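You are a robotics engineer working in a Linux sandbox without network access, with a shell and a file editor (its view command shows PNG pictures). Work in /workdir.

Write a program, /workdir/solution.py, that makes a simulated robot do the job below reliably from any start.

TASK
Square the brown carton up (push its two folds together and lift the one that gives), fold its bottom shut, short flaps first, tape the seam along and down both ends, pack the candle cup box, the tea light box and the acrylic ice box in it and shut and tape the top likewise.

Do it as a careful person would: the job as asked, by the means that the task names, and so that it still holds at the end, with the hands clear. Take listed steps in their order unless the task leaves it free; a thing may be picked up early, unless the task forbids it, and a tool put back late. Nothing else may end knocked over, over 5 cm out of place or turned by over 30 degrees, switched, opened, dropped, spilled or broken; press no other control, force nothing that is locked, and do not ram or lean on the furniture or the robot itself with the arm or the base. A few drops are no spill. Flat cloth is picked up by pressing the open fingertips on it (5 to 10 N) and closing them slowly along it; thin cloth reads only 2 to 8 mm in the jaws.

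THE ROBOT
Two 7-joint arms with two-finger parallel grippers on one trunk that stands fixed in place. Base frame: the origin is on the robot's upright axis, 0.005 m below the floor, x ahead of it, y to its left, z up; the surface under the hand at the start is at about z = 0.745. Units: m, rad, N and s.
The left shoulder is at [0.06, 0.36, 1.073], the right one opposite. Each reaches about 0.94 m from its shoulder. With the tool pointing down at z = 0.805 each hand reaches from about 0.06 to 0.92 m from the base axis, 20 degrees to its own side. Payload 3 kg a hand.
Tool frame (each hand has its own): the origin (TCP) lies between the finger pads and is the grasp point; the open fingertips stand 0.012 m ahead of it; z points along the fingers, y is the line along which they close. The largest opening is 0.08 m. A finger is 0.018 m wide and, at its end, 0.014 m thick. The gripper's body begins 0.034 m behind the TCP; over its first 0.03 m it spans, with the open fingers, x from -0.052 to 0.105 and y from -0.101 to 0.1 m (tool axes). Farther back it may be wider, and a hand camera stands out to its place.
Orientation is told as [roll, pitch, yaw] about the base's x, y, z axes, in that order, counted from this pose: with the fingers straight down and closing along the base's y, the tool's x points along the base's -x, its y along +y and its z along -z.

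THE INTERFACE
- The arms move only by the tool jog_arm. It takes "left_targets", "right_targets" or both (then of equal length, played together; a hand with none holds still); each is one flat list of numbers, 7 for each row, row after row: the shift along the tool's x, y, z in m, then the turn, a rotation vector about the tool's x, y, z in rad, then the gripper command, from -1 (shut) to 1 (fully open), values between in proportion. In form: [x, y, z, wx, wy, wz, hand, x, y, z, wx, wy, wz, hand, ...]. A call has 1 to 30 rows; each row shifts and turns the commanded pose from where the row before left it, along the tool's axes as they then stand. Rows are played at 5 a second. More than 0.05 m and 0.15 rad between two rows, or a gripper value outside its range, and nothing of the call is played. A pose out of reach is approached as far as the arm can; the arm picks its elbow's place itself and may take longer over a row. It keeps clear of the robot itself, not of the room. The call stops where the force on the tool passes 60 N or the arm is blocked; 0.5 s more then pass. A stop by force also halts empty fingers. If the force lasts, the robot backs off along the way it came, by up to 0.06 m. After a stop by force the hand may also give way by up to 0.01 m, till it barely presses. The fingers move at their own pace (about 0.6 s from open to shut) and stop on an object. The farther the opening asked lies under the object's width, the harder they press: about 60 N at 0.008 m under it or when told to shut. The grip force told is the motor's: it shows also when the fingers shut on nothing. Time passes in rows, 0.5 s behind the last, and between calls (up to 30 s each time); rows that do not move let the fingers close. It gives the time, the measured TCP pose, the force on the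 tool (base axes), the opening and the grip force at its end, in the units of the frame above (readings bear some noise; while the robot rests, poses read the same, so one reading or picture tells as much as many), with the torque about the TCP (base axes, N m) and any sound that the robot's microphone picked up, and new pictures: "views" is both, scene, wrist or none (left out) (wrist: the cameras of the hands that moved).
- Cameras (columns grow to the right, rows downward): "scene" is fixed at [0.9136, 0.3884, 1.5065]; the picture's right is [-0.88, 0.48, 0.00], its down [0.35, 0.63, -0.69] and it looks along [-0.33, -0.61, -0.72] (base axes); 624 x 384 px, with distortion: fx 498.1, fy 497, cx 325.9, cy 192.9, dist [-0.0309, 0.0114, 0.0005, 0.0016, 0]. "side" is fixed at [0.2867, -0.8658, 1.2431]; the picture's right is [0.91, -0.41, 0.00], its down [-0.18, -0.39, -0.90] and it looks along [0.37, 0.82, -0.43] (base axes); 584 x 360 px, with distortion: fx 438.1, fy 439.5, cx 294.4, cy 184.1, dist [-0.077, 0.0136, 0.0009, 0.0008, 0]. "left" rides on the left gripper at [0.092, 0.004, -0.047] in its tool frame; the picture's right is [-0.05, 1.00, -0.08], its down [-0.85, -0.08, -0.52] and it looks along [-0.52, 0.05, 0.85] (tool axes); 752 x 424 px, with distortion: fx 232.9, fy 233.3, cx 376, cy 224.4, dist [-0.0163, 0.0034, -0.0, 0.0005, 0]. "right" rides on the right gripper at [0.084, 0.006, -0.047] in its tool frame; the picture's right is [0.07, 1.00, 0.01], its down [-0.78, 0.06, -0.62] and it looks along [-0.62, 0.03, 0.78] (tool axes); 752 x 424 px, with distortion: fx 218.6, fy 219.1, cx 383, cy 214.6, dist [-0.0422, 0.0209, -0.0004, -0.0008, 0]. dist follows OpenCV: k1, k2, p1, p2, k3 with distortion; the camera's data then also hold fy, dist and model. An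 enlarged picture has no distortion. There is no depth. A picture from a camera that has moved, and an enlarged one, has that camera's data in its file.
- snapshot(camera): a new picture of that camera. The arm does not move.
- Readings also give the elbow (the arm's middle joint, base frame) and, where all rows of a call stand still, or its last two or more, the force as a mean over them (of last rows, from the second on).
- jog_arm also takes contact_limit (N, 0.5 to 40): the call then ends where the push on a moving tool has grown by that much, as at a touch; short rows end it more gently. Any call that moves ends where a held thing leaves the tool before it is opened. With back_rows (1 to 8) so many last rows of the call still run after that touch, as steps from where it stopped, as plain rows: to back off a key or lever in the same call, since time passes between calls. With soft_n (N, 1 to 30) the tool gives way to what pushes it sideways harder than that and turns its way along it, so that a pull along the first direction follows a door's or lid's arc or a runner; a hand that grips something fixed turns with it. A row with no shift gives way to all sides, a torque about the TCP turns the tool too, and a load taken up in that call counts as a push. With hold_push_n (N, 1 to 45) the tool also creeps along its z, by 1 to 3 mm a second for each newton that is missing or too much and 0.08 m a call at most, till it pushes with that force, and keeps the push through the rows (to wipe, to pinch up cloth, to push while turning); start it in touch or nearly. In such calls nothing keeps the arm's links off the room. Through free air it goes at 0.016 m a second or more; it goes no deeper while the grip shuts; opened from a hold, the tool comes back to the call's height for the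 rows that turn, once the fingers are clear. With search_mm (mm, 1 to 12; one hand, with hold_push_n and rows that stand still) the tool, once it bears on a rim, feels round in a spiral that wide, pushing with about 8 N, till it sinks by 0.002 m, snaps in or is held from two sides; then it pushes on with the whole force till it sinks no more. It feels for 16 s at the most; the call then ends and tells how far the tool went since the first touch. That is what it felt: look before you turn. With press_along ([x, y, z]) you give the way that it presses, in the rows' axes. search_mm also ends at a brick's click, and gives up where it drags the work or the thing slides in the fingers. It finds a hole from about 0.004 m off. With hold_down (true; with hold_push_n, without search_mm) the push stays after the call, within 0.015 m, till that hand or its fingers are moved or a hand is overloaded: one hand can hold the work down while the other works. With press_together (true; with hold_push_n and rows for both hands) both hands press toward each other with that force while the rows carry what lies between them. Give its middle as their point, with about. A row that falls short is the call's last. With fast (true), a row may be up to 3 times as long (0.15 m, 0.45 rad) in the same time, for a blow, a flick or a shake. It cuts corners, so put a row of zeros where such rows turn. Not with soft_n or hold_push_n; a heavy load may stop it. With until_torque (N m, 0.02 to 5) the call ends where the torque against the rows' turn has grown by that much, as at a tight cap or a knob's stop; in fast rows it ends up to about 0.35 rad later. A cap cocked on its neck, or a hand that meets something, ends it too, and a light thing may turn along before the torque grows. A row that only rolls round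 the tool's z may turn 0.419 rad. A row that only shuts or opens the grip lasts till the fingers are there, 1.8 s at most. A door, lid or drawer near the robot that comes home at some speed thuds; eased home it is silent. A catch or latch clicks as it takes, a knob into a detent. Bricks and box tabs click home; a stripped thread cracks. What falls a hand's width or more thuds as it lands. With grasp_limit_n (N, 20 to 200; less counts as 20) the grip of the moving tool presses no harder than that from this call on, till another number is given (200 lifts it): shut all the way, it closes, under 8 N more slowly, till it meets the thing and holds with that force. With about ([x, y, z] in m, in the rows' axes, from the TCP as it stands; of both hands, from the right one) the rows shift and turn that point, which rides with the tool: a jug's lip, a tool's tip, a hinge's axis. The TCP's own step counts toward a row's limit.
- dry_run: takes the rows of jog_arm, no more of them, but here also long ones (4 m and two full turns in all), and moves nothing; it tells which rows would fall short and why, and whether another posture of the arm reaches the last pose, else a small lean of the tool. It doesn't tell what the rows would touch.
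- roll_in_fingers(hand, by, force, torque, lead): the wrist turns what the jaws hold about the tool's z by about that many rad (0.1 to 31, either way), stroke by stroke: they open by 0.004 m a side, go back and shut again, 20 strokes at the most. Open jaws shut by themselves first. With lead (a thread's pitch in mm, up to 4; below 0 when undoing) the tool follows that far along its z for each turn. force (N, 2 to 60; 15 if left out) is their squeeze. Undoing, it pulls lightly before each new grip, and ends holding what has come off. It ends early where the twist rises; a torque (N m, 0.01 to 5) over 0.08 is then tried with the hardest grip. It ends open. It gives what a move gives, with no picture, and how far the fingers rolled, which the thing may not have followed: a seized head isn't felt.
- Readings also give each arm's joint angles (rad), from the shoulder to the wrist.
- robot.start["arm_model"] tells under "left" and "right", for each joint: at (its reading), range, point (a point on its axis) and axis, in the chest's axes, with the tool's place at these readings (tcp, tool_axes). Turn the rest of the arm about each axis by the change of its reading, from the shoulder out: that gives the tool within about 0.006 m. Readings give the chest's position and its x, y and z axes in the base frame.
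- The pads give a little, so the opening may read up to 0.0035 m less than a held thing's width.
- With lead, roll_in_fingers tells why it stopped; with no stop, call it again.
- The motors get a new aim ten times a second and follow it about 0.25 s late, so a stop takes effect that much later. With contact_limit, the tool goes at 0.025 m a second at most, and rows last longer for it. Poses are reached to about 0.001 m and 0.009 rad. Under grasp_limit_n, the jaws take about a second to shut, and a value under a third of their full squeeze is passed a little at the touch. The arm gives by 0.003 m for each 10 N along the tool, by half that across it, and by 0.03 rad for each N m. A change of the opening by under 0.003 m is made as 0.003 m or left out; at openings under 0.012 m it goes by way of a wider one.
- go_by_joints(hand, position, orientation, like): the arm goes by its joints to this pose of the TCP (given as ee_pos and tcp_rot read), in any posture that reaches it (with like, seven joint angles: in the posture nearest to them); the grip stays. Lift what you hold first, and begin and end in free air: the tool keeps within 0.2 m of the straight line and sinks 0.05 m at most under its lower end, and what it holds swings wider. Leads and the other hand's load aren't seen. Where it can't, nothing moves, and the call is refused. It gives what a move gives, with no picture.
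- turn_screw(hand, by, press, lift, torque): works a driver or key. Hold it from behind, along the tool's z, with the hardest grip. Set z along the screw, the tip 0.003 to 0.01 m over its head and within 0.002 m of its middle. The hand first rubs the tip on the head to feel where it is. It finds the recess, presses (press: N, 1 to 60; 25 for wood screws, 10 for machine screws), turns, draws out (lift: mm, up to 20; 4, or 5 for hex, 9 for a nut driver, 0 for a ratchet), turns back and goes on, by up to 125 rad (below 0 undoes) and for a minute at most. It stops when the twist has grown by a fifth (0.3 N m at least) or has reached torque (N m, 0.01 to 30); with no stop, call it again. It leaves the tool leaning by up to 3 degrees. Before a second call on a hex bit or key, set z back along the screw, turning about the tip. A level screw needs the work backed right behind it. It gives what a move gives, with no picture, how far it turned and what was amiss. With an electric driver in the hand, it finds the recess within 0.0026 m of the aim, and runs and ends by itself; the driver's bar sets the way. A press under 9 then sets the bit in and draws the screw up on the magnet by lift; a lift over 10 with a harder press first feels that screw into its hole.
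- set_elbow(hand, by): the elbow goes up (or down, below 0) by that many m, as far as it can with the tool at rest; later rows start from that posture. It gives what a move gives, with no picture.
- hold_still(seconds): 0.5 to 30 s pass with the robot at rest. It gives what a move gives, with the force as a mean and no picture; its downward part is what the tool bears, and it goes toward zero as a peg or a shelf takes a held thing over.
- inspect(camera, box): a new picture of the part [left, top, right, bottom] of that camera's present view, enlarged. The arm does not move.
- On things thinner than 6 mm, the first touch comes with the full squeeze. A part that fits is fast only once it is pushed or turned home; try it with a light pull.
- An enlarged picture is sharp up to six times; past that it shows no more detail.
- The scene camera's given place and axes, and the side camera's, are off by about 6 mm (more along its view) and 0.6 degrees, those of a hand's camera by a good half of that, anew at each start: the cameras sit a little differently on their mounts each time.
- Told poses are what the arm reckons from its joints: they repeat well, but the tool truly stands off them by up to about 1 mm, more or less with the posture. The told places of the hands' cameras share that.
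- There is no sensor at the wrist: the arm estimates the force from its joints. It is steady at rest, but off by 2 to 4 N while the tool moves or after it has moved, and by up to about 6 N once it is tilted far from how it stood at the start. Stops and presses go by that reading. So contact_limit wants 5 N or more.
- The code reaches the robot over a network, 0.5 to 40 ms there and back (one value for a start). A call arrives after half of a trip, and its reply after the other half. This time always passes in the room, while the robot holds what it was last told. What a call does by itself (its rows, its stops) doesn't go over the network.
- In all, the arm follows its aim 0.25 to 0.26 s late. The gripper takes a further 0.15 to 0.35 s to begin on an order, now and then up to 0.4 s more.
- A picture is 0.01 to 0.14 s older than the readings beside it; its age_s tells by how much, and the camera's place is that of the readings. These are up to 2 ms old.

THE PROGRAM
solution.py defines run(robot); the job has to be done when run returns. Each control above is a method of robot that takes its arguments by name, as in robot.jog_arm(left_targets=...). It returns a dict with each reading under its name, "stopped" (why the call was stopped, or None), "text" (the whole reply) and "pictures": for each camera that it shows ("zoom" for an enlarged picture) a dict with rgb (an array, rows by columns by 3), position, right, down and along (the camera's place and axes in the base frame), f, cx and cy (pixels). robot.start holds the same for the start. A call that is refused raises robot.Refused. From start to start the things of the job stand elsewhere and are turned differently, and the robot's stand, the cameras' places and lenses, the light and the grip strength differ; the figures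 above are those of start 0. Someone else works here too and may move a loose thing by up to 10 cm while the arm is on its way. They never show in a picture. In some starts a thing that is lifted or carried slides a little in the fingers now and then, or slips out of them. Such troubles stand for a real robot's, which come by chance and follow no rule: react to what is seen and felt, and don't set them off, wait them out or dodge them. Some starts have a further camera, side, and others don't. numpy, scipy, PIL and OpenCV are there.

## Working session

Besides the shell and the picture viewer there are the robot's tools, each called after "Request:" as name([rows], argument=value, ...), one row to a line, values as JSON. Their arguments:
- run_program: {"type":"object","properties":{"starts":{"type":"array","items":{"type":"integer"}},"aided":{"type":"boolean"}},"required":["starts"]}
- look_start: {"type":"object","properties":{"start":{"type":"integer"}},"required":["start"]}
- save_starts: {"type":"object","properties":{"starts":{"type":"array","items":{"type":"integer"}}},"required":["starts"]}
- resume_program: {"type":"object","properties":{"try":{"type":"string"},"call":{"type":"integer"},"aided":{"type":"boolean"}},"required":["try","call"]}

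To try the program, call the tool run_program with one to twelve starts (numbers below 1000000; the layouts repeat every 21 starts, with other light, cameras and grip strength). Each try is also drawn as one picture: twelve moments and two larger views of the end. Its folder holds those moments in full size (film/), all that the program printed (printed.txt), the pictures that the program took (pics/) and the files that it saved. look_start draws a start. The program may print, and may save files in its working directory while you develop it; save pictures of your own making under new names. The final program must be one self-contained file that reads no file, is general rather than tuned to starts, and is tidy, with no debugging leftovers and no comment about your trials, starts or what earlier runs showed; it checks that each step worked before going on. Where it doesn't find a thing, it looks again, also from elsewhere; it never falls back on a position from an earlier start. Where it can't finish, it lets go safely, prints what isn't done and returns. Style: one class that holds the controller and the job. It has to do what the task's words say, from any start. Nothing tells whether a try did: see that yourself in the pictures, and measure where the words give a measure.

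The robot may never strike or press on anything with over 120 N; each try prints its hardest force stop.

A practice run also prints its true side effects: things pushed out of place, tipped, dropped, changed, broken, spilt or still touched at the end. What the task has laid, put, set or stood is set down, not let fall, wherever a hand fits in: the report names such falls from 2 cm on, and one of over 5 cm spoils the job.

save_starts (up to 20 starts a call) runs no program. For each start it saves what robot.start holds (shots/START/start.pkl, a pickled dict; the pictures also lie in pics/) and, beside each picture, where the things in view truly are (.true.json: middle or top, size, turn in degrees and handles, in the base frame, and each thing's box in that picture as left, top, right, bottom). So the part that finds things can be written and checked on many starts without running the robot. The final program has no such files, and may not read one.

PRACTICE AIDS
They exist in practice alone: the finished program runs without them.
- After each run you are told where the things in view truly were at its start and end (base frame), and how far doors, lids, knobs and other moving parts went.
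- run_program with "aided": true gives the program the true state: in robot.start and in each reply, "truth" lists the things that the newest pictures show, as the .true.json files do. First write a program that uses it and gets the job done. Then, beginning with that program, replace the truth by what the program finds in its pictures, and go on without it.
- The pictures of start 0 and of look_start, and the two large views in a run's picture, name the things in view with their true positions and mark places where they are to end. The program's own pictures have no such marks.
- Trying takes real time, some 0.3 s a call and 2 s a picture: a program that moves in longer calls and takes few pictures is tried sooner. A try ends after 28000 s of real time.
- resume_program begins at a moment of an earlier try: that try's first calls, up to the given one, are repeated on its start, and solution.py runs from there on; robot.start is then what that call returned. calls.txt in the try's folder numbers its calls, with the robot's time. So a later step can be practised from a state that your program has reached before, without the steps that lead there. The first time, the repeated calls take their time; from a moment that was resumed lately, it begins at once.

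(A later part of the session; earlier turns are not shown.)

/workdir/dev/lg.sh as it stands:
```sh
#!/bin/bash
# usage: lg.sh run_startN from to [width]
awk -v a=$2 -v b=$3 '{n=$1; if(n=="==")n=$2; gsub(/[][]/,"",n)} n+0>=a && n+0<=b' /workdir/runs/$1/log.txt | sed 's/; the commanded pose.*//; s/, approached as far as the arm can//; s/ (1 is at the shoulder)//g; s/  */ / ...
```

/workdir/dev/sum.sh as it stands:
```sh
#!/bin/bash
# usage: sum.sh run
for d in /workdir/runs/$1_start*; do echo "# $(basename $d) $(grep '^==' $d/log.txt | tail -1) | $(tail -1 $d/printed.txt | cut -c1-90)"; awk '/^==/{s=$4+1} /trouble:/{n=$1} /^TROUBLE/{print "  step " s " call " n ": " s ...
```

Request:
run_program(starts=[21,22,23,24,28,30,31,36,50,53,58,62], aided=true)

```text
start 21: the program ran to its end; ended at 1304 s after 507 calls; force stops 0; side effects: none; picture: runs/084_start21/film.png
truly, at the start (base frame, m): brown carton middle [0.578, -0.151, 0.747], turned -114.0 degrees; candle cup box middle [0.765, 0.006, 0.766], turned -137.0 degrees; brown carton inside top [0.537, -0.133, 0.816], turned -114.0 degrees; tea light box middle [0.529, 0.085, 0.764], turned 107.0 degrees; acrylic ice box middle [0.43, 0.057, 0.765], turned -87.0 degrees; brown carton back bottom flap middle [0.446, -0.241, 0.755], turned to 0.0 degrees (shut 90.0, open 0.0); brown carton back wall middle [0.523, -0.275, 0.755], turned to 178.0 degrees (shut 90.0, open 0.0); brown carton right bottom flap middle [0.438, -0.267, 0.749], turned to -0.0 degrees (shut 90.0, open 0.0); brown carton right wall middle [0.512, -0.3, 0.749], turned to 2.0 degrees (shut 90.0, open 0.0); brown carton back top flap middle [0.601, -0.309, 0.755], turned to 0.0 degrees (shut 90.0, open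 0.0); brown carton right top flap middle [0.587, -0.333, 0.749], turned to -0.0 degrees (shut 90.0, open 0.0); brown carton front bottom flap middle [0.5, -0.117, 0.747], turned to 0.0 degrees (shut 90.0, open 0.0); brown carton left bottom flap middle [0.514, -0.093, 0.753], turned to 0.0 degrees (shut 90.0, open 0.0); brown carton left wall middle [0.589, -0.126, 0.753], turned to 2.0 degrees (shut 90.0, open 0.0); brown carton front top flap middle [0.656, -0.185, 0.747], turned to 0.0 degrees (shut 90.0, open 0.0); brown carton left top flap middle [0.663, -0.158, 0.753], turned to 0.0 degrees (shut 90.0, open 0.0)
truly, at the end (base frame, m): brown carton middle [0.57, -0.086, 0.797], turned -179.0 degrees; brown carton inside top [0.569, -0.017, 0.753], turned -179.0 degrees; red tape gun middle [0.658, -0.469, 0.774], turned 62.0 degrees
truly, parts that move: brown carton back bottom flap turns from 90 (shut) to 0 (open) degrees: 0 at the start, -14.7 to 90.3 on the way, 90 at the end; brown carton back wall turns from 90 (shut) to 0 (open) degrees: 178 at the start, 45 to 178 on the way, 91.5 at the end; brown carton right bottom flap turns from 90 (shut) to 0 (open) degrees: -0 at the start, -24.1 to 113 on the way, 89.7 at the end; brown carton right wall turns from 90 (shut) to 0 (open) degrees: 2 at the start, 2 to 135 on the way, 88.5 at the end; brown carton back top flap turns from 90 (shut) to 0 (open) degrees: 0 at the start, -54.4 to 90 on the way, 90 at the end; brown carton right top flap turns from 90 (shut) to 0 (open) degrees: -0 at the start, -53.7 to 93.5 on the way, 89.7 at the end; brown carton front bottom flap turns from 90 (shut) to 0 (open) degrees: 0 at the start, -0.3 to 90.3 on the way, 90 at the end; brown carton left bottom flap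 turns from 90 (shut) to 0 (open) degrees: 0 at the start, -24.6 to 116.6 on the way, 89.6 at the end
The carton is packed, shut and taped.

start 22: the program ran to its end; ended at 1331 s after 514 calls; force stops 0; side effects: none; picture: runs/084_start22/film.png
truly, at the start (base frame, m): brown carton middle [0.579, -0.194, 0.749], turned -60.0 degrees; candle cup box middle [0.466, -0.067, 0.769], turned 30.0 degrees; brown carton inside top [0.54, -0.216, 0.819], turned -60.0 degrees; tea light box middle [0.59, 0.057, 0.767], turned 138.0 degrees; acrylic ice box middle [0.683, -0.035, 0.768], turned 132.0 degrees; brown carton back bottom flap middle [0.574, -0.353, 0.758], turned to 0.0 degrees (shut 90.0, open 0.0); brown carton front bottom flap middle [0.505, -0.237, 0.749], turned to 0.0 degrees (shut 90.0, open 0.0); brown carton left bottom flap middle [0.495, -0.211, 0.756], turned to 0.0 degrees (shut 90.0, open 0.0); brown carton right bottom flap middle [0.591, -0.375, 0.752], turned to -0.0 degrees (shut 90.0, open 0.0); brown carton back wall middle [0.647, -0.31, 0.758], turned to 178.0 degrees (shut 90.0, open 0.0); brown carton left wall middle [0.565, -0.17, 0.756], turned to 2.0 degrees (shut 90.0, open 0.0); brown carton right wall middle [0.661, -0.334, 0.752], turned to 2.0 degrees (shut 90.0, open 0.0); brown carton back top flap middle [0.72, -0.267, 0.758], turned to 0.0 degrees (shut 90.0, open 0.0); brown carton left top flap middle [0.635, -0.129, 0.756], turned to 0.0 degrees (shut 90.0, open 0.0); brown carton front top flap middle [0.652, -0.151, 0.749], turned to 0.0 degrees (shut 90.0, open 0.0); brown carton right top flap middle [0.731, -0.293, 0.752], turned to -0.0 degrees (shut 90.0, open 0.0)
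truly, at the end (base frame, m): brown carton middle [0.597, -0.102, 0.8], turned 180.0 degrees
truly, parts that move: brown carton back bottom flap turns from 90 (shut) to 0 (open) degrees: 0 at the start, -27.7 to 90.3 on the way, 90 at the end; brown carton front bottom flap turns from 90 (shut) to 0 (open) degrees: 0 at the start, -0.2 to 90.3 on the way, 90.1 at the end; brown carton left bottom flap turns from 90 (shut) to 0 (open) degrees: 0 at the start, -25 to 115.4 on the way, 89.7 at the end; brown carton right bottom flap turns from 90 (shut) to 0 (open) degrees: -0 at the start, -24.3 to 115.1 on the way, 89.7 at the end; brown carton back wall turns from 90 (shut) to 0 (open) degrees: 178 at the start, 45 to 178 on the way, 92.1 at the end; brown carton left wall turns from 90 (shut) to 0 (open) degrees: 2 at the start, 2 to 135 on the way, 87.9 at the end; brown carton right wall turns from 90 (shut) to 0 (open) degrees: 2 at the start, 2 to 135 on the way, 87.9 at the end; brown carton back top flap turns from 90 (shut) to 0 (open) degrees: 0 at the start, -53.8 to 90 on the way, 90 at the end
The carton is packed, shut and taped.

start 23: the program ran to its end; ended at 1444 s after 568 calls; force stops 0; side effects: none; picture: runs/084_start23/film.png
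truly, at the start (base frame, m): brown carton middle [0.657, -0.168, 0.742], turned -73.0 degrees; candle cup box middle [0.78, -0.039, 0.761], turned 122.0 degrees; brown carton inside top [0.614, -0.181, 0.811], turned -73.0 degrees; tea light box middle [0.46, -0.009, 0.759], turned 114.0 degrees; acrylic ice box middle [0.708, 0.13, 0.76], turned 111.0 degrees; brown carton back bottom flap middle [0.614, -0.322, 0.75], turned to 0.0 degrees (shut 90.0, open 0.0); brown carton right bottom flap middle [0.626, -0.347, 0.744], turned to -0.0 degrees (shut 90.0, open 0.0); brown carton back wall middle [0.696, -0.298, 0.75], turned to 178.0 degrees (shut 90.0, open 0.0); brown carton right wall middle [0.704, -0.324, 0.744], turned to 2.0 degrees (shut 90.0, open 0.0); brown carton front bottom flap middle [0.575, -0.193, 0.742], turned to 0.0 degrees (shut 90.0, open 0.0); brown carton left bottom flap middle [0.571, -0.165, 0.748], turned to 0.0 degrees (shut 90.0, open 0.0); brown carton left wall middle [0.649, -0.142, 0.748], turned to 2.0 degrees (shut 90.0, open 0.0); brown carton back top flap middle [0.777, -0.273, 0.75], turned to 0.0 degrees (shut 90.0, open 0.0); brown carton right top flap middle [0.781, -0.301, 0.744], turned to -0.0 degrees (shut 90.0, open 0.0); brown carton front top flap middle [0.738, -0.144, 0.742], turned to 0.0 degrees (shut 90.0, open 0.0); brown carton left top flap middle [0.727, -0.119, 0.748], turned to 0.0 degrees (shut 90.0, open 0.0)
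truly, at the end (base frame, m): brown carton middle [0.617, -0.087, 0.792], turned -180.0 degrees
truly, parts that move: brown carton back bottom flap turns from 90 (shut) to 0 (open) degrees: 0 at the start, -32.2 to 90.3 on the way, 90 at the end; brown carton right bottom flap turns from 90 (shut) to 0 (open) degrees: -0 at the start, -25.6 to 115.6 on the way, 89.7 at the end; brown carton back wall turns from 90 (shut) to 0 (open) degrees: 178 at the start, 45 to 178 on the way, 91.8 at the end; brown carton right wall turns from 90 (shut) to 0 (open) degrees: 2 at the start, 2 to 135 on the way, 88.2 at the end; brown carton front bottom flap turns from 90 (shut) to 0 (open) degrees: 0 at the start, -0.6 to 90.3 on the way, 90 at the end; brown carton left bottom flap turns from 90 (shut) to 0 (open) degrees: 0 at the start, -23.8 to 114.1 on the way, 89.6 at the end; brown carton left wall turns from 90 (shut) to 0 (open) degrees: 2 at the start, 2 to 135 on the way, 88.2 at the end; brown carton back top flap turns from 90 (shut) to 0 (open) degrees: 0 at the start, -53.7 to 89.4 on the way, 89.4 at the end
The carton is packed, shut and taped.

start 24: the program ran to its end; ended at 1419 s after 560 calls; force stops 6, the hardest at 76 N; side effects: order lights broken; picture: runs/084_start24/film.png
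truly, at the start (base frame, m): brown carton middle [0.666, -0.001, 0.737], turned -74.0 degrees; candle cup box middle [0.448, 0.035, 0.756], turned -32.0 degrees; brown carton inside top [0.623, -0.014, 0.806], turned -74.0 degrees; tea light box middle [0.461, 0.11, 0.754], turned -38.0 degrees; acrylic ice box middle [0.575, 0.15, 0.755], turned -140.0 degrees; brown carton back bottom flap middle [0.622, -0.155, 0.746], turned to 0.0 degrees (shut 90.0, open 0.0); brown carton right bottom flap middle [0.634, -0.18, 0.739], turned to -0.0 degrees (shut 90.0, open 0.0); brown carton right wall middle [0.712, -0.157, 0.739], turned to 2.0 degrees (shut 90.0, open 0.0); brown carton back wall middle [0.704, -0.131, 0.746], turned to 178.0 degrees (shut 90.0, open 0.0); brown carton front bottom flap middle [0.584, -0.025, 0.737], turned to 0.0 degrees (shut 90.0, open 0.0); brown carton right top flap middle [0.79, -0.134, 0.739], turned to -0.0 degrees (shut 90.0, open 0.0); brown carton back top flap middle [0.785, -0.106, 0.746], turned to 0.0 degrees (shut 90.0, open 0.0); brown carton left bottom flap middle [0.58, 0.002, 0.743], turned to 0.0 degrees (shut 90.0, open 0.0); brown carton left wall middle [0.658, 0.025, 0.743], turned to 2.0 degrees (shut 90.0, open 0.0); red tape gun middle [0.831, -0.341, 0.764], turned 7.0 degrees; brown carton front top flap middle [0.747, 0.023, 0.737], turned to 0.0 degrees (shut 90.0, open 0.0)
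truly, at the end (base frame, m): brown carton middle [0.613, 0.003, 0.788], turned -69.0 degrees; acrylic ice box middle [0.541, -0.013, 0.802], turned 23.0 degrees; door lever middle [0.745, 0.785, 1.016], turned to -0.0 degrees (shut 0.0, open 40.0)
truly, parts that move: brown carton back bottom flap turns from 90 (shut) to 0 (open) degrees: 0 at the start, -22.7 to 90 on the way, 90 at the end; brown carton right bottom flap turns from 90 (shut) to 0 (open) degrees: -0 at the start, -26.1 to 106.4 on the way, 89.7 at the end; brown carton right wall turns from 90 (shut) to 0 (open) degrees: 2 at the start, 2 to 135 on the way, 91.5 at the end; brown carton back wall turns from 90 (shut) to 0 (open) degrees: 178 at the start, 45 to 178 on the way, 88.5 at the end; brown carton front bottom flap turns from 90 (shut) to 0 (open) degrees: 0 at the start, -0.3 to 90 on the way, 90 at the end; brown carton right top flap turns from 90 (shut) to 0 (open) degrees: -0 at the start, -53.8 to 84.3 on the way, 40.8 at the end; brown carton back top flap turns from 90 (shut) to 0 (open) degrees: 0 at the start, -53 to 2.8 on the way, -37.4 at the end; brown carton left bottom flap turns from 90 (shut) to 0 (open) degrees: 0 at the start, -23.1 to 109.6 on the way, 89.7 at the end
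Stopped (stopped in row 9 (right hand): the force on the tool passed its limit at 72 N (the readings are from after the stop); the commanded pose is now the measured one). Not done: folding the top shut, and all that follows it.

start 28: the program ran to its end; ended at 1128 s after 439 calls; force stops 0; side effects: none; picture: runs/084_start28/film.png
truly, at the start (base frame, m): brown carton middle [0.714, -0.282, 0.748], turned -66.0 degrees; candle cup box middle [0.505, -0.096, 0.767], turned 165.0 degrees; brown carton inside top [0.673, -0.299, 0.817], turned -66.0 degrees; tea light box middle [0.653, -0.095, 0.765], turned -59.0 degrees; acrylic ice box middle [0.788, -0.052, 0.766], turned 101.0 degrees; brown carton left bottom flap middle [0.628, -0.289, 0.754], turned to 0.0 degrees (shut 90.0, open 0.0); brown carton front bottom flap middle [0.636, -0.316, 0.748], turned to 0.0 degrees (shut 90.0, open 0.0); brown carton back bottom flap middle [0.689, -0.439, 0.757], turned to 0.0 degrees (shut 90.0, open 0.0); brown carton right bottom flap middle [0.704, -0.463, 0.751], turned to -0.0 degrees (shut 90.0, open 0.0); brown carton left wall middle [0.703, -0.256, 0.754], turned to 2.0 degrees (shut 90.0, open 0.0); brown carton back wall middle [0.767, -0.405, 0.757], turned to 178.0 degrees (shut 90.0, open 0.0); brown carton right wall middle [0.779, -0.431, 0.751], turned to 2.0 degrees (shut 90.0, open 0.0); brown carton left top flap middle [0.777, -0.224, 0.754], turned to 0.0 degrees (shut 90.0, open 0.0); brown carton front top flap middle [0.792, -0.248, 0.748], turned to 0.0 degrees (shut 90.0, open 0.0); brown carton back top flap middle [0.845, -0.371, 0.757], turned to 0.0 degrees (shut 90.0, open 0.0); brown carton right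 top flap middle [0.853, -0.398, 0.751], turned to -0.0 degrees (shut 90.0, open 0.0)
truly, at the end (base frame, m): brown carton middle [0.696, -0.129, 0.799], turned -90.0 degrees; candle cup box middle [0.626, -0.091, 0.775], turned -178.0 degrees; brown carton inside top [0.627, -0.129, 0.754], turned -90.0 degrees; tea light box middle [0.624, -0.172, 0.773], turned 0.0 degrees; acrylic ice box middle [0.788, -0.052, 0.766], turned 101.0 degrees; brown carton right top flap middle [0.629, -0.256, 0.867], turned to -50.9 degrees (shut 90.0, open 0.0)
truly, parts that move: brown carton left bottom flap turns from 90 (shut) to 0 (open) degrees: 0 at the start, -24.1 to 113.7 on the way, 89.8 at the end; brown carton front bottom flap turns from 90 (shut) to 0 (open) degrees: 0 at the start, -0.4 to 90.3 on the way, 90.2 at the end; brown carton back bottom flap turns from 90 (shut) to 0 (open) degrees: 0 at the start, -26.2 to 90.3 on the way, 90.2 at the end; brown carton right bottom flap turns from 90 (shut) to 0 (open) degrees: -0 at the start, -23.5 to 115.4 on the way, 89.8 at the end; brown carton left wall turns from 90 (shut) to 0 (open) degrees: 2 at the start, 2 to 135 on the way, 87.2 at the end; brown carton back wall turns from 90 (shut) to 0 (open) degrees: 178 at the start, 45 to 178 on the way, 92.8 at the end; brown carton right wall turns from 90 (shut) to 0 (open) degrees: 2 at the start, 2 to 135 on the way, 87.2 at the end; brown carton left top flap turns from 90 (shut) to 0 (open) degrees: 0 at the start, -54.5 to 0 on the way, -51.2 at the end
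Stopped (the acrylic ice box is not to be seen). Not done: packing the acrylic ice box, and all that follows it.

start 30: the program ran to its end; ended at 578 s after 183 calls; force stops 0; side effects: none; picture: runs/084_start30/film.png
truly, at the start (base frame, m): brown carton middle [0.708, -0.217, 0.737], turned -78.0 degrees; candle cup box middle [0.46, -0.111, 0.756], turned 132.0 degrees; brown carton inside top [0.665, -0.226, 0.806], turned -78.0 degrees; tea light box middle [0.517, -0.03, 0.754], turned -67.0 degrees; acrylic ice box middle [0.641, 0.012, 0.755], turned -65.0 degrees; brown carton back bottom flap middle [0.652, -0.366, 0.745], turned to 0.0 degrees (shut 90.0, open 0.0); brown carton front bottom flap middle [0.625, -0.234, 0.737], turned to 0.0 degrees (shut 90.0, open 0.0); brown carton left bottom flap middle [0.623, -0.206, 0.743], turned to 0.0 degrees (shut 90.0, open 0.0); brown carton right bottom flap middle [0.661, -0.392, 0.739], turned to -0.0 degrees (shut 90.0, open 0.0); brown carton back wall middle [0.735, -0.349, 0.745], turned to 178.0 degrees (shut 90.0, open 0.0); brown carton left wall middle [0.703, -0.19, 0.743], turned to 2.0 degrees (shut 90.0, open 0.0); brown carton right wall middle [0.741, -0.376, 0.739], turned to 2.0 degrees (shut 90.0, open 0.0); brown carton back top flap middle [0.819, -0.332, 0.745], turned to 0.0 degrees (shut 90.0, open 0.0); brown carton left top flap middle [0.782, -0.173, 0.743], turned to 0.0 degrees (shut 90.0, open 0.0)
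truly, at the end (base frame, m): brown carton middle [0.518, -0.085, 0.854], turned -91.0 degrees; candle cup box middle [0.775, -0.696, 0.756], turned 132.0 degrees; brown carton inside top [0.587, -0.086, 0.899], turned -91.0 degrees; tea light box middle [0.682, -0.542, 0.754], turned -67.0 degrees; acrylic ice box middle [0.685, 0.147, 0.755], turned -34.0 degrees; brown carton right bottom flap middle [0.553, -0.237, 0.935], turned to -0.0 degrees (shut 90.0, open 0.0); brown carton right wall middle [0.554, -0.238, 0.854], turned to 34.3 degrees (shut 90.0, open 0.0); brown carton back bottom flap middle [0.601, -0.198, 0.939], turned to -8.3 degrees (shut 90.0, open 0.0); door lever middle [0.885, 0.616, 1.016], turned to -0.0 degrees (shut 0.0, open 40.0)
truly, parts that move: brown carton back bottom flap turns from 90 (shut) to 0 (open) degrees: 0 at the start, -21.5 to 0 on the way, -8.3 at the end; brown carton front bottom flap turns from 90 (shut) to 0 (open) degrees: 0 at the start, 0 to 0 on the way, 0 at the end; brown carton left bottom flap turns from 90 (shut) to 0 (open) degrees: 0 at the start, 0 to 0 on the way, 0 at the end; brown carton right bottom flap turns from 90 (shut) to 0 (open) degrees: -0 at the start, -0 to -0 on the way, -0 at the end; brown carton back wall turns from 90 (shut) to 0 (open) degrees: 178 at the start, 93.3 to 178 on the way, 145.7 at the end; brown carton left wall turns from 90 (shut) to 0 (open) degrees: 2 at the start, 2 to 86.7 on the way, 34.3 at the end; brown carton right wall turns from 90 (shut) to 0 (open) degrees: 2 at the start, 2 to 86.7 on the way, 34.3 at the end; brown carton back top flap turns from 90 (shut) to 0 (open) degrees: 0 at the start, -0.9 to 0 on the way, -0.9 at the end
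Stopped (a flap is not in the fingers). Not done: squaring the carton up, and all that follows it.

start 31: the program ran to its end; ended at 1550 s after 594 calls; force stops 1, the hardest at 171 N; side effects: none; picture: runs/084_start31/film.png
truly, at the start (base frame, m): brown carton middle [0.656, 0.088, 0.733], turned 64.0 degrees; candle cup box middle [0.524, 0.375, 0.752], turned -117.0 degrees; brown carton inside top [0.696, 0.068, 0.802], turned 64.0 degrees; tea light box middle [0.417, 0.244, 0.75], turned -151.0 degrees; acrylic ice box middle [0.387, 0.137, 0.751], turned -33.0 degrees; brown carton left top flap middle [0.571, 0.099, 0.739], turned to 0.0 degrees (shut 90.0, open 0.0); brown carton left wall middle [0.644, 0.063, 0.739], turned to 2.0 degrees (shut 90.0, open 0.0); brown carton back top flap middle [0.639, 0.246, 0.742], turned to 0.0 degrees (shut 90.0, open 0.0); brown carton front top flap middle [0.58, 0.125, 0.733], turned to 0.0 degrees (shut 90.0, open 0.0); brown carton right top flap middle [0.655, 0.269, 0.735], turned to -0.0 degrees (shut 90.0, open 0.0); brown carton left bottom flap middle [0.717, 0.027, 0.739], turned to 0.0 degrees (shut 90.0, open 0.0); brown carton front bottom flap middle [0.733, 0.05, 0.733], turned to 0.0 degrees (shut 90.0, open 0.0); brown carton back wall middle [0.716, 0.209, 0.742], turned to 178.0 degrees (shut 90.0, open 0.0)
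truly, at the end (base frame, m): brown carton middle [0.501, 0.23, 0.784], turned 10.0 degrees; brown carton front top flap middle [0.507, 0.196, 0.834], turned to 90.3 degrees (shut 90.0, open 0.0); brown carton right top flap middle [0.575, 0.173, 0.83], turned to 90.0 degrees (shut 90.0, open 0.0); brown carton left top flap middle [0.452, 0.15, 0.83], turned to 89.9 degrees (shut 90.0, open 0.0); door lever middle [0.47, 0.965, 1.012], turned to -0.0 degrees (shut 0.0, open 40.0)
truly, parts that move: brown carton left top flap turns from 90 (shut) to 0 (open) degrees: 0 at the start, -54.1 to 90.6 on the way, 89.9 at the end; brown carton left wall turns from 90 (shut) to 0 (open) degrees: 2 at the start, 2 to 135 on the way, 89.7 at the end; brown carton back top flap turns from 90 (shut) to 0 (open) degrees: 0 at the start, -54 to 90.3 on the way, 90.3 at the end; brown carton front top flap turns from 90 (shut) to 0 (open) degrees: 0 at the start, -53.7 to 90.3 on the way, 90.3 at the end; brown carton right top flap turns from 90 (shut) to 0 (open) degrees: -0 at the start, -53.9 to 91.9 on the way, 90 at the end; brown carton left bottom flap turns from 90 (shut) to 0 (open) degrees: 0 at the start, -23.8 to 113 on the way, 89.6 at the end; brown carton front bottom flap turns from 90 (shut) to 0 (open) degrees: 0 at the start, -2.5 to 90.3 on the way, 90 at the end; brown carton back wall turns from 90 (shut) to 0 (open) degrees: 178 at the start, 45 to 178 on the way, 90.3 at the end
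The carton is packed, shut and taped.

start 36: the program ran to its end; ended at 1551 s after 605 calls; force stops 2, the hardest at 60 N; side effects: none; picture: runs/084_start36/film.png
truly, at the start (base frame, m): brown carton middle [0.671, -0.304, 0.746], turned -30.0 degrees; candle cup box middle [0.533, -0.148, 0.765], turned 15.0 degrees; brown carton inside top [0.649, -0.342, 0.815], turned -30.0 degrees; tea light box middle [0.604, 0.04, 0.763], turned -58.0 degrees; acrylic ice box middle [0.772, -0.041, 0.764], turned 49.0 degrees; brown carton left bottom flap middle [0.607, -0.36, 0.752], turned to 0.0 degrees (shut 90.0, open 0.0); brown carton front bottom flap middle [0.629, -0.377, 0.746], turned to 0.0 degrees (shut 90.0, open 0.0); brown carton left wall middle [0.647, -0.29, 0.752], turned to 2.0 degrees (shut 90.0, open 0.0); brown carton back bottom flap middle [0.746, -0.445, 0.755], turned to 0.0 degrees (shut 90.0, open 0.0); brown carton left top flap middle [0.688, -0.22, 0.752], turned to 0.0 degrees (shut 90.0, open 0.0); brown carton front top flap middle [0.714, -0.23, 0.746], turned to 0.0 degrees (shut 90.0, open 0.0); brown carton right bottom flap middle [0.771, -0.455, 0.748], turned to -0.0 degrees (shut 90.0, open 0.0); brown carton back wall middle [0.788, -0.371, 0.755], turned to 178.0 degrees (shut 90.0, open 0.0)
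truly, at the end (base frame, m): brown carton middle [0.596, -0.15, 0.797], turned -179.0 degrees; door middle [0.687, 0.851, 1.003], turned to 0.0 degrees (shut 0.0, open 100.0); door lever middle [0.852, 0.614, 1.025], turned to -0.0 degrees (shut 0.0, open 40.0)
truly, parts that move: brown carton left bottom flap turns from 90 (shut) to 0 (open) degrees: 0 at the start, -24.4 to 117.5 on the way, 89.6 at the end; brown carton front bottom flap turns from 90 (shut) to 0 (open) degrees: 0 at the start, -0.5 to 90.3 on the way, 90 at the end; brown carton left wall turns from 90 (shut) to 0 (open) degrees: 2 at the start, 2 to 134.9 on the way, 89.1 at the end; brown carton back bottom flap turns from 90 (shut) to 0 (open) degrees: 0 at the start, -27.6 to 90.3 on the way, 90 at the end; brown carton left top flap turns from 90 (shut) to 0 (open) degrees: 0 at the start, -54.2 to 92.3 on the way, 89.7 at the end; brown carton front top flap turns from 90 (shut) to 0 (open) degrees: 0 at the start, -52.9 to 90.3 on the way, 90 at the end; brown carton right bottom flap turns from 90 (shut) to 0 (open) degrees: -0 at the start, -26.4 to 116.9 on the way, 89.7 at the end; brown carton back wall turns from 90 (shut) to 0 (open) degrees: 178 at the start, 45.1 to 178 on the way, 90.9 at the end
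The carton is packed, shut and taped.

start 50: the program ran to its end; ended at 378 s after 151 calls; force stops 1, the hardest at 60 N; side effects: order cups broken; order lights broken; picture: runs/084_start50/film.png
truly, at the start (base frame, m): brown carton middle [0.636, -0.215, 0.737], turned -44.0 degrees; candle cup box middle [0.482, -0.029, 0.756], turned -85.0 degrees; brown carton inside top [0.605, -0.247, 0.806], turned -44.0 degrees; tea light box middle [0.668, 0.028, 0.754], turned 157.0 degrees; acrylic ice box middle [0.658, 0.187, 0.755], turned -68.0 degrees; brown carton left bottom flap middle [0.56, -0.254, 0.743], turned to 0.0 degrees (shut 90.0, open 0.0); brown carton front bottom flap middle [0.577, -0.276, 0.737], turned to 0.0 degrees (shut 90.0, open 0.0); brown carton left wall middle [0.616, -0.196, 0.743], turned to 2.0 degrees (shut 90.0, open 0.0); brown carton left top flap middle [0.673, -0.137, 0.743], turned to 0.0 degrees (shut 90.0, open 0.0); brown carton back bottom flap middle [0.674, -0.37, 0.745], turned to 0.0 degrees (shut 90.0, open 0.0); brown carton front top flap middle [0.695, -0.154, 0.737], turned to 0.0 degrees (shut 90.0, open 0.0); brown carton right bottom flap middle [0.697, -0.386, 0.739], turned to -0.0 degrees (shut 90.0, open 0.0); brown carton back wall middle [0.733, -0.309, 0.745], turned to 178.0 degrees (shut 90.0, open 0.0)
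truly, at the end (base frame, m): brown carton middle [0.578, 0.007, 0.737], turned -64.0 degrees; candle cup box middle [0.874, -0.135, 0.756], turned -145.0 degrees; brown carton inside top [0.538, -0.013, 0.806], turned -64.0 degrees; tea light box middle [0.786, 0.359, 0.754], turned 126.0 degrees; acrylic ice box middle [0.658, 0.187, 0.755], turned -68.0 degrees; door middle [0.523, 0.957, 0.994], turned to 0.0 degrees (shut 0.0, open 100.0)
truly, parts that move: brown carton left bottom flap turns from 90 (shut) to 0 (open) degrees: 0 at the start, 0 to 0 on the way, -0 at the end; brown carton front bottom flap turns from 90 (shut) to 0 (open) degrees: 0 at the start, 0 to 0.1 on the way, 0.1 at the end; brown carton left wall turns from 90 (shut) to 0 (open) degrees: 2 at the start, 2 to 88.9 on the way, 44.2 at the end; brown carton left top flap turns from 90 (shut) to 0 (open) degrees: 0 at the start, 0 to 0 on the way, -0 at the end; brown carton back bottom flap turns from 90 (shut) to 0 (open) degrees: 0 at the start, 0 to 0 on the way, 0 at the end; brown carton front top flap turns from 90 (shut) to 0 (open) degrees: 0 at the start, 0 to 0 on the way, 0 at the end; brown carton right bottom flap turns from 90 (shut) to 0 (open) degrees: -0 at the start, -0 to -0 on the way, 0 at the end; brown carton back wall turns from 90 (shut) to 0 (open) degrees: 178 at the start, 91.1 to 178 on the way, 135.8 at the end
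Stopped (the carton cannot be got at). Not done: squaring the carton up, and all that follows it.

start 53: the program ran to its end; ended at 1320 s after 509 calls; force stops 0; side effects: none; picture: runs/084_start53/film.png
truly, at the start (base frame, m): brown carton middle [0.671, -0.113, 0.742], turned -52.0 degrees; candle cup box middle [0.545, 0.049, 0.761], turned 116.0 degrees; brown carton inside top [0.636, -0.141, 0.811], turned -52.0 degrees; tea light box middle [0.427, 0.02, 0.759], turned -131.0 degrees; acrylic ice box middle [0.681, 0.115, 0.76], turned -74.0 degrees; brown carton left bottom flap middle [0.591, -0.142, 0.748], turned to 0.0 degrees (shut 90.0, open 0.0); brown carton front bottom flap middle [0.605, -0.166, 0.742], turned to 0.0 degrees (shut 90.0, open 0.0); brown carton back bottom flap middle [0.689, -0.272, 0.751], turned to 0.0 degrees (shut 90.0, open 0.0); brown carton right bottom flap middle [0.709, -0.291, 0.744], turned to -0.0 degrees (shut 90.0, open 0.0); brown carton left wall middle [0.654, -0.092, 0.748], turned to 2.0 degrees (shut 90.0, open 0.0); brown carton back wall middle [0.755, -0.219, 0.751], turned to 178.0 degrees (shut 90.0, open 0.0); brown carton right wall middle [0.773, -0.241, 0.744], turned to 2.0 degrees (shut 90.0, open 0.0); brown carton left top flap middle [0.718, -0.041, 0.748], turned to 0.0 degrees (shut 90.0, open 0.0); leaflet middle [0.976, 0.159, 0.873], turned -50.0 degrees; brown carton front top flap middle [0.738, -0.061, 0.742], turned to 0.0 degrees (shut 90.0, open 0.0)
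truly, at the end (base frame, m): brown carton middle [0.567, -0.072, 0.793], turned -180.0 degrees; brown carton inside top [0.567, -0.002, 0.748], turned -180.0 degrees; door lever middle [0.803, 0.75, 1.021], turned to -0.0 degrees (shut 0.0, open 40.0)
truly, parts that move: brown carton left bottom flap turns from 90 (shut) to 0 (open) degrees: 0 at the start, -23.6 to 114.1 on the way, 89.6 at the end; brown carton front bottom flap turns from 90 (shut) to 0 (open) degrees: 0 at the start, 0 to 90.3 on the way, 90 at the end; brown carton back bottom flap turns from 90 (shut) to 0 (open) degrees: 0 at the start, -27.2 to 90.3 on the way, 90 at the end; brown carton right bottom flap turns from 90 (shut) to 0 (open) degrees: -0 at the start, -26.3 to 114.8 on the way, 89.7 at the end; brown carton left wall turns from 90 (shut) to 0 (open) degrees: 2 at the start, 2 to 134.9 on the way, 88.8 at the end; brown carton back wall turns from 90 (shut) to 0 (open) degrees: 178 at the start, 45.1 to 178 on the way, 91.2 at the end; brown carton right wall turns from 90 (shut) to 0 (open) degrees: 2 at the start, 2 to 134.9 on the way, 88.8 at the end; brown carton left top flap turns from 90 (shut) to 0 (open) degrees: 0 at the start, -54 to 90.7 on the way, 89.7 at the end
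The carton is packed, shut and taped.

start 58: the program ran to its end; ended at 1324 s after 507 calls; force stops 0; side effects: none; picture: runs/084_start58/film.png
truly, at the start (base frame, m): brown carton middle [0.633, -0.108, 0.739], turned -49.0 degrees; candle cup box middle [0.797, 0.009, 0.758], turned 81.0 degrees; brown carton inside top [0.599, -0.137, 0.808], turned -49.0 degrees; tea light box middle [0.603, 0.132, 0.756], turned 58.0 degrees; acrylic ice box middle [0.516, 0.178, 0.757], turned 110.0 degrees; brown carton left top flap middle [0.676, -0.034, 0.745], turned to 0.0 degrees (shut 90.0, open 0.0); brown carton left wall middle [0.615, -0.087, 0.745], turned to 2.0 degrees (shut 90.0, open 0.0); brown carton front bottom flap middle [0.568, -0.163, 0.739], turned to 0.0 degrees (shut 90.0, open 0.0); brown carton left bottom flap middle [0.553, -0.14, 0.745], turned to 0.0 degrees (shut 90.0, open 0.0); brown carton back bottom flap middle [0.656, -0.266, 0.747], turned to 0.0 degrees (shut 90.0, open 0.0); brown carton front top flap middle [0.697, -0.053, 0.739], turned to 0.0 degrees (shut 90.0, open 0.0); brown carton right bottom flap middle [0.677, -0.284, 0.741], turned to -0.0 degrees (shut 90.0, open 0.0); brown carton back wall middle [0.72, -0.21, 0.747], turned to 178.0 degrees (shut 90.0, open 0.0); red tape gun middle [0.688, -0.446, 0.766], turned -41.0 degrees; brown carton right wall middle [0.739, -0.231, 0.741], turned to 2.0 degrees (shut 90.0, open 0.0)
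truly, at the end (base frame, m): brown carton middle [0.612, -0.054, 0.789], turned 180.0 degrees; red tape gun middle [0.687, -0.441, 0.766], turned -42.0 degrees
truly, parts that move: brown carton left top flap turns from 90 (shut) to 0 (open) degrees: 0 at the start, -53.7 to 93.2 on the way, 89.7 at the end; brown carton left wall turns from 90 (shut) to 0 (open) degrees: 2 at the start, 2 to 135 on the way, 88.1 at the end; brown carton front bottom flap turns from 90 (shut) to 0 (open) degrees: 0 at the start, -0.4 to 90.3 on the way, 90 at the end; brown carton left bottom flap turns from 90 (shut) to 0 (open) degrees: 0 at the start, -24 to 112.7 on the way, 89.7 at the end; brown carton back bottom flap turns from 90 (shut) to 0 (open) degrees: 0 at the start, -24.4 to 90.3 on the way, 90 at the end; brown carton front top flap turns from 90 (shut) to 0 (open) degrees: 0 at the start, -52.9 to 90.3 on the way, 90 at the end; brown carton right bottom flap turns from 90 (shut) to 0 (open) degrees: -0 at the start, -24.5 to 117.3 on the way, 89.7 at the end; brown carton back wall turns from 90 (shut) to 0 (open) degrees: 178 at the start, 45 to 178 on the way, 91.9 at the end
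The carton is packed, shut and taped.

start 62: the program ran to its end; ended at 1546 s after 615 calls; force stops 1, the hardest at 60 N; side effects: none; picture: runs/084_start62/film.png
truly, at the start (base frame, m): brown carton middle [0.649, -0.271, 0.749], turned -33.0 degrees; candle cup box middle [0.785, -0.097, 0.768], turned 63.0 degrees; brown carton inside top [0.625, -0.309, 0.818], turned -33.0 degrees; tea light box middle [0.602, 0.026, 0.766], turned -42.0 degrees; acrylic ice box middle [0.423, -0.028, 0.767], turned 81.0 degrees; brown carton left bottom flap middle [0.582, -0.324, 0.755], turned to 0.0 degrees (shut 90.0, open 0.0); brown carton front bottom flap middle [0.603, -0.343, 0.749], turned to 0.0 degrees (shut 90.0, open 0.0); brown carton left wall middle [0.626, -0.256, 0.755], turned to 2.0 degrees (shut 90.0, open 0.0); brown carton back bottom flap middle [0.715, -0.417, 0.758], turned to 0.0 degrees (shut 90.0, open 0.0); brown carton right bottom flap middle [0.741, -0.428, 0.751], turned to -0.0 degrees (shut 90.0, open 0.0); brown carton back wall middle [0.762, -0.345, 0.758], turned to 178.0 degrees (shut 90.0, open 0.0); brown carton left top flap middle [0.671, -0.188, 0.755], turned to 0.0 degrees (shut 90.0, open 0.0); brown carton front top flap middle [0.696, -0.2, 0.749], turned to 0.0 degrees (shut 90.0, open 0.0); brown carton right wall middle [0.785, -0.361, 0.751], turned to 2.0 degrees (shut 90.0, open 0.0); brown carton back top flap middle [0.809, -0.274, 0.758], turned to 0.0 degrees (shut 90.0, open 0.0); brown carton right top flap middle [0.83, -0.293, 0.751], turned to -0.0 degrees (shut 90.0, open 0.0)
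truly, at the end (base frame, m): brown carton middle [0.589, -0.105, 0.8], turned 178.0 degrees
truly, parts that move: brown carton left bottom flap turns from 90 (shut) to 0 (open) degrees: 0 at the start, -24.8 to 116 on the way, 89.6 at the end; brown carton front bottom flap turns from 90 (shut) to 0 (open) degrees: 0 at the start, -0.3 to 90.4 on the way, 90 at the end; brown carton left wall turns from 90 (shut) to 0 (open) degrees: 2 at the start, 2 to 134.8 on the way, 87.9 at the end; brown carton back bottom flap turns from 90 (shut) to 0 (open) degrees: 0 at the start, -27.6 to 90.3 on the way, 90 at the end; brown carton right bottom flap turns from 90 (shut) to 0 (open) degrees: -0 at the start, -25.2 to 114.7 on the way, 89.7 at the end; brown carton back wall turns from 90 (shut) to 0 (open) degrees: 178 at the start, 45.2 to 178 on the way, 92.1 at the end; brown carton left top flap turns from 90 (shut) to 0 (open) degrees: 0 at the start, -54.3 to 93.2 on the way, 89.7 at the end; brown carton front top flap turns from 90 (shut) to 0 (open) degrees: 0 at the start, -53 to 90.3 on the way, 89.9 at the end
The carton is packed, shut and taped.
```

```bash
cd /workdir; dev/sum.sh 084 | cut -c1-210 | sed 's/; the commanded.*//; s/ (the readings.*//'
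```

```text
# 084_start21 == 507 step 30 home t=1304 | The carton is packed, shut and taped.
  step 2 call 35: approach < take < clear_away < make_room < make_room_to_open the acrylic ice box has been moved
# 084_start22 == 514 step 30 home t=1331 | The carton is packed, shut and taped.
  step 2 call 40: follow < travel < set_down < clear_away < make_room < make_room_to_open stopped in row 4 (right hand): the held thing left the tool
# 084_start23 == 568 step 30 home t=1444 | The carton is packed, shut and taped.
  step 2 call 54: approach < take < clear_away < make_room < make_room_to_open the acrylic ice box has been moved
# 084_start24 == 465 step 24 fold_short_flaps t=1198 | Stopped (stopped in row 9 (right hand): the force on the tool passed its limit at 72 N (th
  step 2 call 65: follow < close_on < take < clear_away < make_room < make_room_to_open stopped in row 3 (right hand): the held thing left the tool
  step 2 call 83: check_load < look_at_load < set_down < clear_away < make_room < make_room_to_open the tea light box is not in the fingers
  step 3 call 116: follow < move < open_up stopped in row 26 (right hand): the force on the tool passed its limit at 68 N
  step 12 call 254: home < tape stopped in row 4 (right hand): the held thing left the tool
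  step 25 call 475: follow < trap_short_flaps stopped in row 9 (right hand): the force on the tool passed its limit at 69 N
  step 25 call 501: follow < move < trap_short_flaps stopped in row 7 (right hand): the force on the tool passed its limit at 76 N
  step 25 call 515: follow < trap_short_flaps stopped in row 9 (right hand): the force on the tool passed its limit at 68 N
  step 25 call 541: follow < move < trap_short_flaps stopped in row 7 (right hand): the force on the tool passed its limit at 76 N
  step 25 call 555: follow < trap_short_flaps stopped in row 9 (right hand): the force on the tool passed its limit at 72 N
# 084_start28 == 373 step 20 find_carton t=988 | Stopped (the acrylic ice box is not to be seen). Not done: packing the acrylic ice box, an
  step 21 call 378: slide < clear_away < set_in < pack the acrylic ice box cannot be got at
  step 21 call 392: slide < clear_away < set_in < pack the acrylic ice box cannot be got at
  step 21 call 407: find < clear_away < set_in < pack the acrylic ice box is not to be seen
  step 21 call 421: find < clear_away < set_in < pack the acrylic ice box is not to be seen
  step 21 call 436: find < clear_away < set_in < pack the acrylic ice box is not to be seen
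# 084_start30 == 108 step 4 fetch_gun t=298 | Stopped (a flap is not in the fingers). Not done: squaring the carton up, and all that fol
  step 5 call 123: follow < travel < look_from < find < find_carton < stand_up a pose was out of reach
  step 5 call 137: shut_on_flaps < stand_up a flap is not in the fingers
  step 5 call 151: shut_on_flaps < stand_up a flap is not in the fingers
  step 5 call 165: shut_on_flaps < stand_up a flap is not in the fingers
  step 5 call 179: shut_on_flaps < stand_up a flap is not in the fingers
# 084_start31 == 594 step 30 home t=1550 | The carton is packed, shut and taped.
  step 19 call 355: approach < take < set_in < pack the tea light box has been moved
  step 25 call 450: follow < travel < look_from < approach < trap_short_flaps stopped in row 24 (left hand): the force on the tool passed its limit at 171 N
# 084_start36 == 605 step 30 home t=1551 | The carton is packed, shut and taped.
  step 2 call 19: approach < take < clear_away < make_room < make_room_to_open the candle cup box has been moved
  step 3 call 77: follow < move < open_up stopped in row 5 (left hand): the force on the tool passed its limit at 60 N
  step 17 call 353: follow < settle < shut_on_flaps < pinch < draw_by_flap < bring_carton < clear_away < set_in < pack stopped in row 1 (left hand): the force on the tool passed its limit at 60 
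# 084_start50 == 77 step 2 make_room_to_open t=238 | Stopped (the carton cannot be got at). Not done: squaring the carton up, and all that foll
  step 2 call 21: follow < close_on < take < clear_away < make_room < make_room_to_open stopped in row 6 (left hand): the held thing left the tool
  step 2 call 52: follow < close_on < take < clear_away < make_room < make_room_to_open stopped in row 4 (left hand): the held thing left the tool
  step 3 call 109: follow < move < open_up stopped in row 4 (left hand): the force on the tool passed its limit at 60 N
  step 3 call 121: slide < lay_out < open_up the carton cannot be got at
  step 3 call 130: slide < lay_out < open_up the carton cannot be got at
  step 3 call 139: slide < lay_out < open_up the carton cannot be got at
  step 3 call 148: slide < lay_out < open_up the carton cannot be got at
# 084_start53 == 509 step 30 home t=1320 | The carton is packed, shut and taped.
  step 2 call 18: approach < take < clear_away < make_room < make_room_to_open the candle cup box has been moved
# 084_start58 == 507 step 30 home t=1324 | The carton is packed, shut and taped.
  step 5 call 104: shut_on_flaps < stand_up a flap is not in the fingers
# 084_start62 == 615 step 30 home t=1546 | The carton is packed, shut and taped.
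  step 2 call 52: approach < take < clear_away < make_room < make_room_to_open the acrylic ice box has been moved
  step 3 call 94: follow < move < open_up stopped in row 5 (left hand): the force on the tool passed its limit at 60 N
  step 28 call 514: feel < tape_near_end < tape the roller does not meet the carton
```

```bash
cd /workdir && dev/lg.sh 084_start50 12 121 230 | cut -c1-200; echo; dev/lg.sh 084_start24 58 130 200
```

```text
== 12 step 1 survey t=55
12 work: [0.528 0. 0. ] {True: 0, False: -80} []
14 found: candle cup box off [ 0. -1. 0.] yaw -0.5 support 0.92
17 approach: candle cup box off [ 0. -1. 0.] yaw -0.5 | there off [ 1. -1. 0.] yaw -0.2 | gain 0.00 support 0.85
 [19] ['heard: crack', 'stopped in row 6 (left hand): the held thing left the tool
21 trouble: L[ 1.2 -0.6 -1.5] R[-0.2 -1.9 0.7] | th 2.0 mid [ 0.685 -0.262 0.741] yaw -44.0
26 found: carton off [-0. 0. -0.] yaw 0.4 ang 2.0 support 0.51
26 work: [0.528 0. 0. ] {True: 0, False: -80} []
28 found: candle cup box off [ 4. -1. 0.] yaw -0.1 support 0.68
30 approach: candle cup box off [ 4. -1. 0.] yaw -0.1 | there off [ 4. -1. 0.] yaw -0.7 | gain 0.01 support 0.48
36 load: candle cup box off [1. 0. 2.] yaw 0.2 pitch 3.4 shift [-0.9 0. 3.2] support 0.51 gap 0.0408 10 N
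 [38] ['stopped in row 6 (right hand']
40 lowered: [-0.0001 -0.0003 0.0036] L[ 0.5 -0.6 0.5] R[-1. -1.7 0.4] | th 2.0 mid [ 0.685 -0.262 0.741] yaw -44.0
46 found: tea light box off [ 1. -0. 0.] yaw -0.2 support 0.89
48 approach: tea light box off [ 1. -0. 0.] yaw -0.2 | there off [2. 0. 0.] yaw -0.3 | gain 0.00 support 0.92
 [50] ['stopped in row 4 (left hand): the held thing left the tool
52 trouble: L[-0.2 -1.3 -0.6] R[-0.3 -0.7 1.1] | th 2.0 mid [ 0.685 -0.262 0.741] yaw -43.9
57 found: carton off [-0. 0. -0.] yaw 0.4 ang 2.0 support 0.50
57 work: [0.528 0. 0. ] {True: 0, False: -80} []
60 found: tea light box off [-0. -2. 0.] yaw -0.9 support 0.79
62 approach: tea light box off [-0. -2. 0.] yaw -0.9 | there off [2. 0. 0.] yaw -0.4 | gain 0.00 support 0.63
 [65] ['heard: crack']
68 load: tea light box off [ 2. -3. -1.] yaw 0.4 pitch -0.0 shift [-1.3 0. 5. ] support 0.71 gap 0.0364 7 N
72 lowered: [-0.0002 -0.0001 -0.0016] L[ 0.3 -0.8 -0.8] R[ 1.1 -0.2 1. ] | 
77 found: acrylic ice box off [0. 0. 0.] yaw 0.4 support 0.85
== 77 step 2 make_room_to_open t=238
80 found: carton off [-0. 0. -0.] yaw 0.4 ang 2.0 support 0.50
82 approach: carton off [-0. 0. -0.] yaw 0.3 ang 2.0 | there off [-3. -3. -0.] yaw 0.2 ang 2.0 | gain -0.00 support 0.37
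 [84] ['stopped in row 5 (right hand']
87 slid: 0.0393 L[-0.7 -0.3 1.5] R[ 1.9 -5.6 16.9] | th 2.0 mid [ 0.621 -0.063 0.741] yaw -64.0
91 found: carton off [ 2. 3. -0.] yaw 0.2 ang 2.0 support 0.48
93 approach: carton off [ 2. 3. -0.] yaw 0.1 ang 2.0 | there off [ 0. 1. -0.] yaw -1.5 ang 2.0 | gain 0.00 support 0.34
99 pressed: L[-10.6 16.2 8.5] R[ 9. -18.3 0.8] | th 2.3 mid [ 0.621 -0.062 0.741] yaw -64.2
102 6: L[-9.2 16.7 8.8] R[ 8.8 -20. 2.2] | th 6.3 mid [ 0.621 -0.062 0.746] yaw -64.2
105 opened: L[-1.4 0.2 2.8] R[ 0.8 -4.2 1.5] | th 88.5 mid [ 0.595 -0.009 0.81 ] yaw -63.9
 [107] ['stopped in row 4 (left hand): the force on the tool passed its limit at 60 N (the readings are from after the stop)
109 trouble: L[-0.9 0.4 -0.5] R[ 0.3 -4. 1.5] | th 82.8 mid [ 0.595 -0.01 0.806] yaw -64.1
115 found: carton off [-53. 127. -0.] yaw 0.3 ang 2.0 support 0.28
117 found: carton off [146. 206. -0.] yaw 25.0 ang 2.0 support 0.37
119 found: carton off [142. 208. -0.] yaw 24.9 ang 2.0 support 0.33
121 trouble: L[ 0.1 -2.1 -1. ] R[ 0.4 -0.2 0.3] | th 44.2 mid [ 0.6 -0.036 0.786] yaw -63.6

58 found: tea light box off [1. 0. 4.] yaw -0.1 support 0.89
61 approach: tea light box off [1. 0. 4.] yaw -0.1 | there off [-0. -0. 4.] yaw 0.2 | gain 0.00 support 0.84
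 [63] ['heard: crack', 'stopped in row 3 (right hand): the held thing left the tool
65 trouble: L[-1.9 -2.7 0. ] R[ 0.4 -0.6 1.3] | th 2.0 mid [ 0.685 -0.066 0.741] yaw -73.5
70 found: carton off [-2. -0. 3.] yaw 0.2 ang 2.0 support 0.49
70 work: [ 0.56 -0.016 0. ] {True: 0, False: -80} []
73 found: tea light box off [-0. -0. 4.] yaw -1.0 support 0.75
76 approach: tea light box off [-0. -0. 4.] yaw -1.0 | there off [0. 1. 4.] yaw -0.0 | gain 0.00 support 0.57
83 trouble: L[-1.9 -2.5 0.8] R[ 1.7 0.5 -2.8] | th 2.0 mid [ 0.685 -0.066 0.741] yaw -73.5
89 found: carton off [-2. -0. 3.] yaw 0.2 ang 2.0 support 0.50 twist right 0.68
89 work: [ 0.56 -0.016 0. ] {True: 0, False: -80} []
== 89 step 2 make_room_to_open t=266
91 found: carton off [-1. -0. 3.] yaw 0.2 ang 2.0 support 0.50 twist right 0.68
93 approach: carton off [-1. -0. 3.] yaw 0.2 ang 2.0 | there off [ 1. -0. 3.] yaw -0.3 ang 2.0 | gain 0.00 support 0.37
 [95] ['stopped in row 7 (right hand']
98 slid: 0.0899 L[-0.6 -0.3 3.3] R[ 6.9 -0.7 15.4] | th 2.0 mid [ 0.622 -0.064 0.741] yaw -92.8
102 found: carton off [0. 3. 3.] yaw 0.6 ang 2.0 support 0.56
104 approach: carton off [-0. 3. 3.] yaw 0.5 ang 2.0 | there off [2. 3. 3.] yaw -0.0 ang 2.0 | gain 0.00 support 0.34
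110 pressed: L[-0.2 5.2 5.5] R[ 2.1 -9.2 -1.6] | th 2.0 mid [ 0.626 -0.056 0.741] yaw -91.5
113 6: L[-0.1 4.8 5.4] R[ 2.2 -8.1 -3.7] | th 2.0 mid [ 0.625 -0.055 0.746] yaw -91.8
 [114] ['stopped in row 26 (right hand): the force on the tool passed its limit at 68 N (the readings are from after the stop)
116 trouble: L[-0.4 0.3 0.2] R[ 1.4 0.7 -1.4] | th 2.0 mid [ 0.634 -0.014 0.741] yaw -90.8
122 found: carton off [-1. 4. 3.] yaw 0.4 ang 2.0 support 0.54
124 found: carton off [-1. 4. 3.] yaw 0.6 ang 2.0 support 0.54
127 approach: carton off [-1. 4. 3.] yaw 0.5 ang 2.0 | there off [ 1. -1. 3.] yaw -0.5 ang 2.0 | gain -0.00 support 0.35 twist right 0.61
 [129] ['stopped in row 6 (right hand']
```

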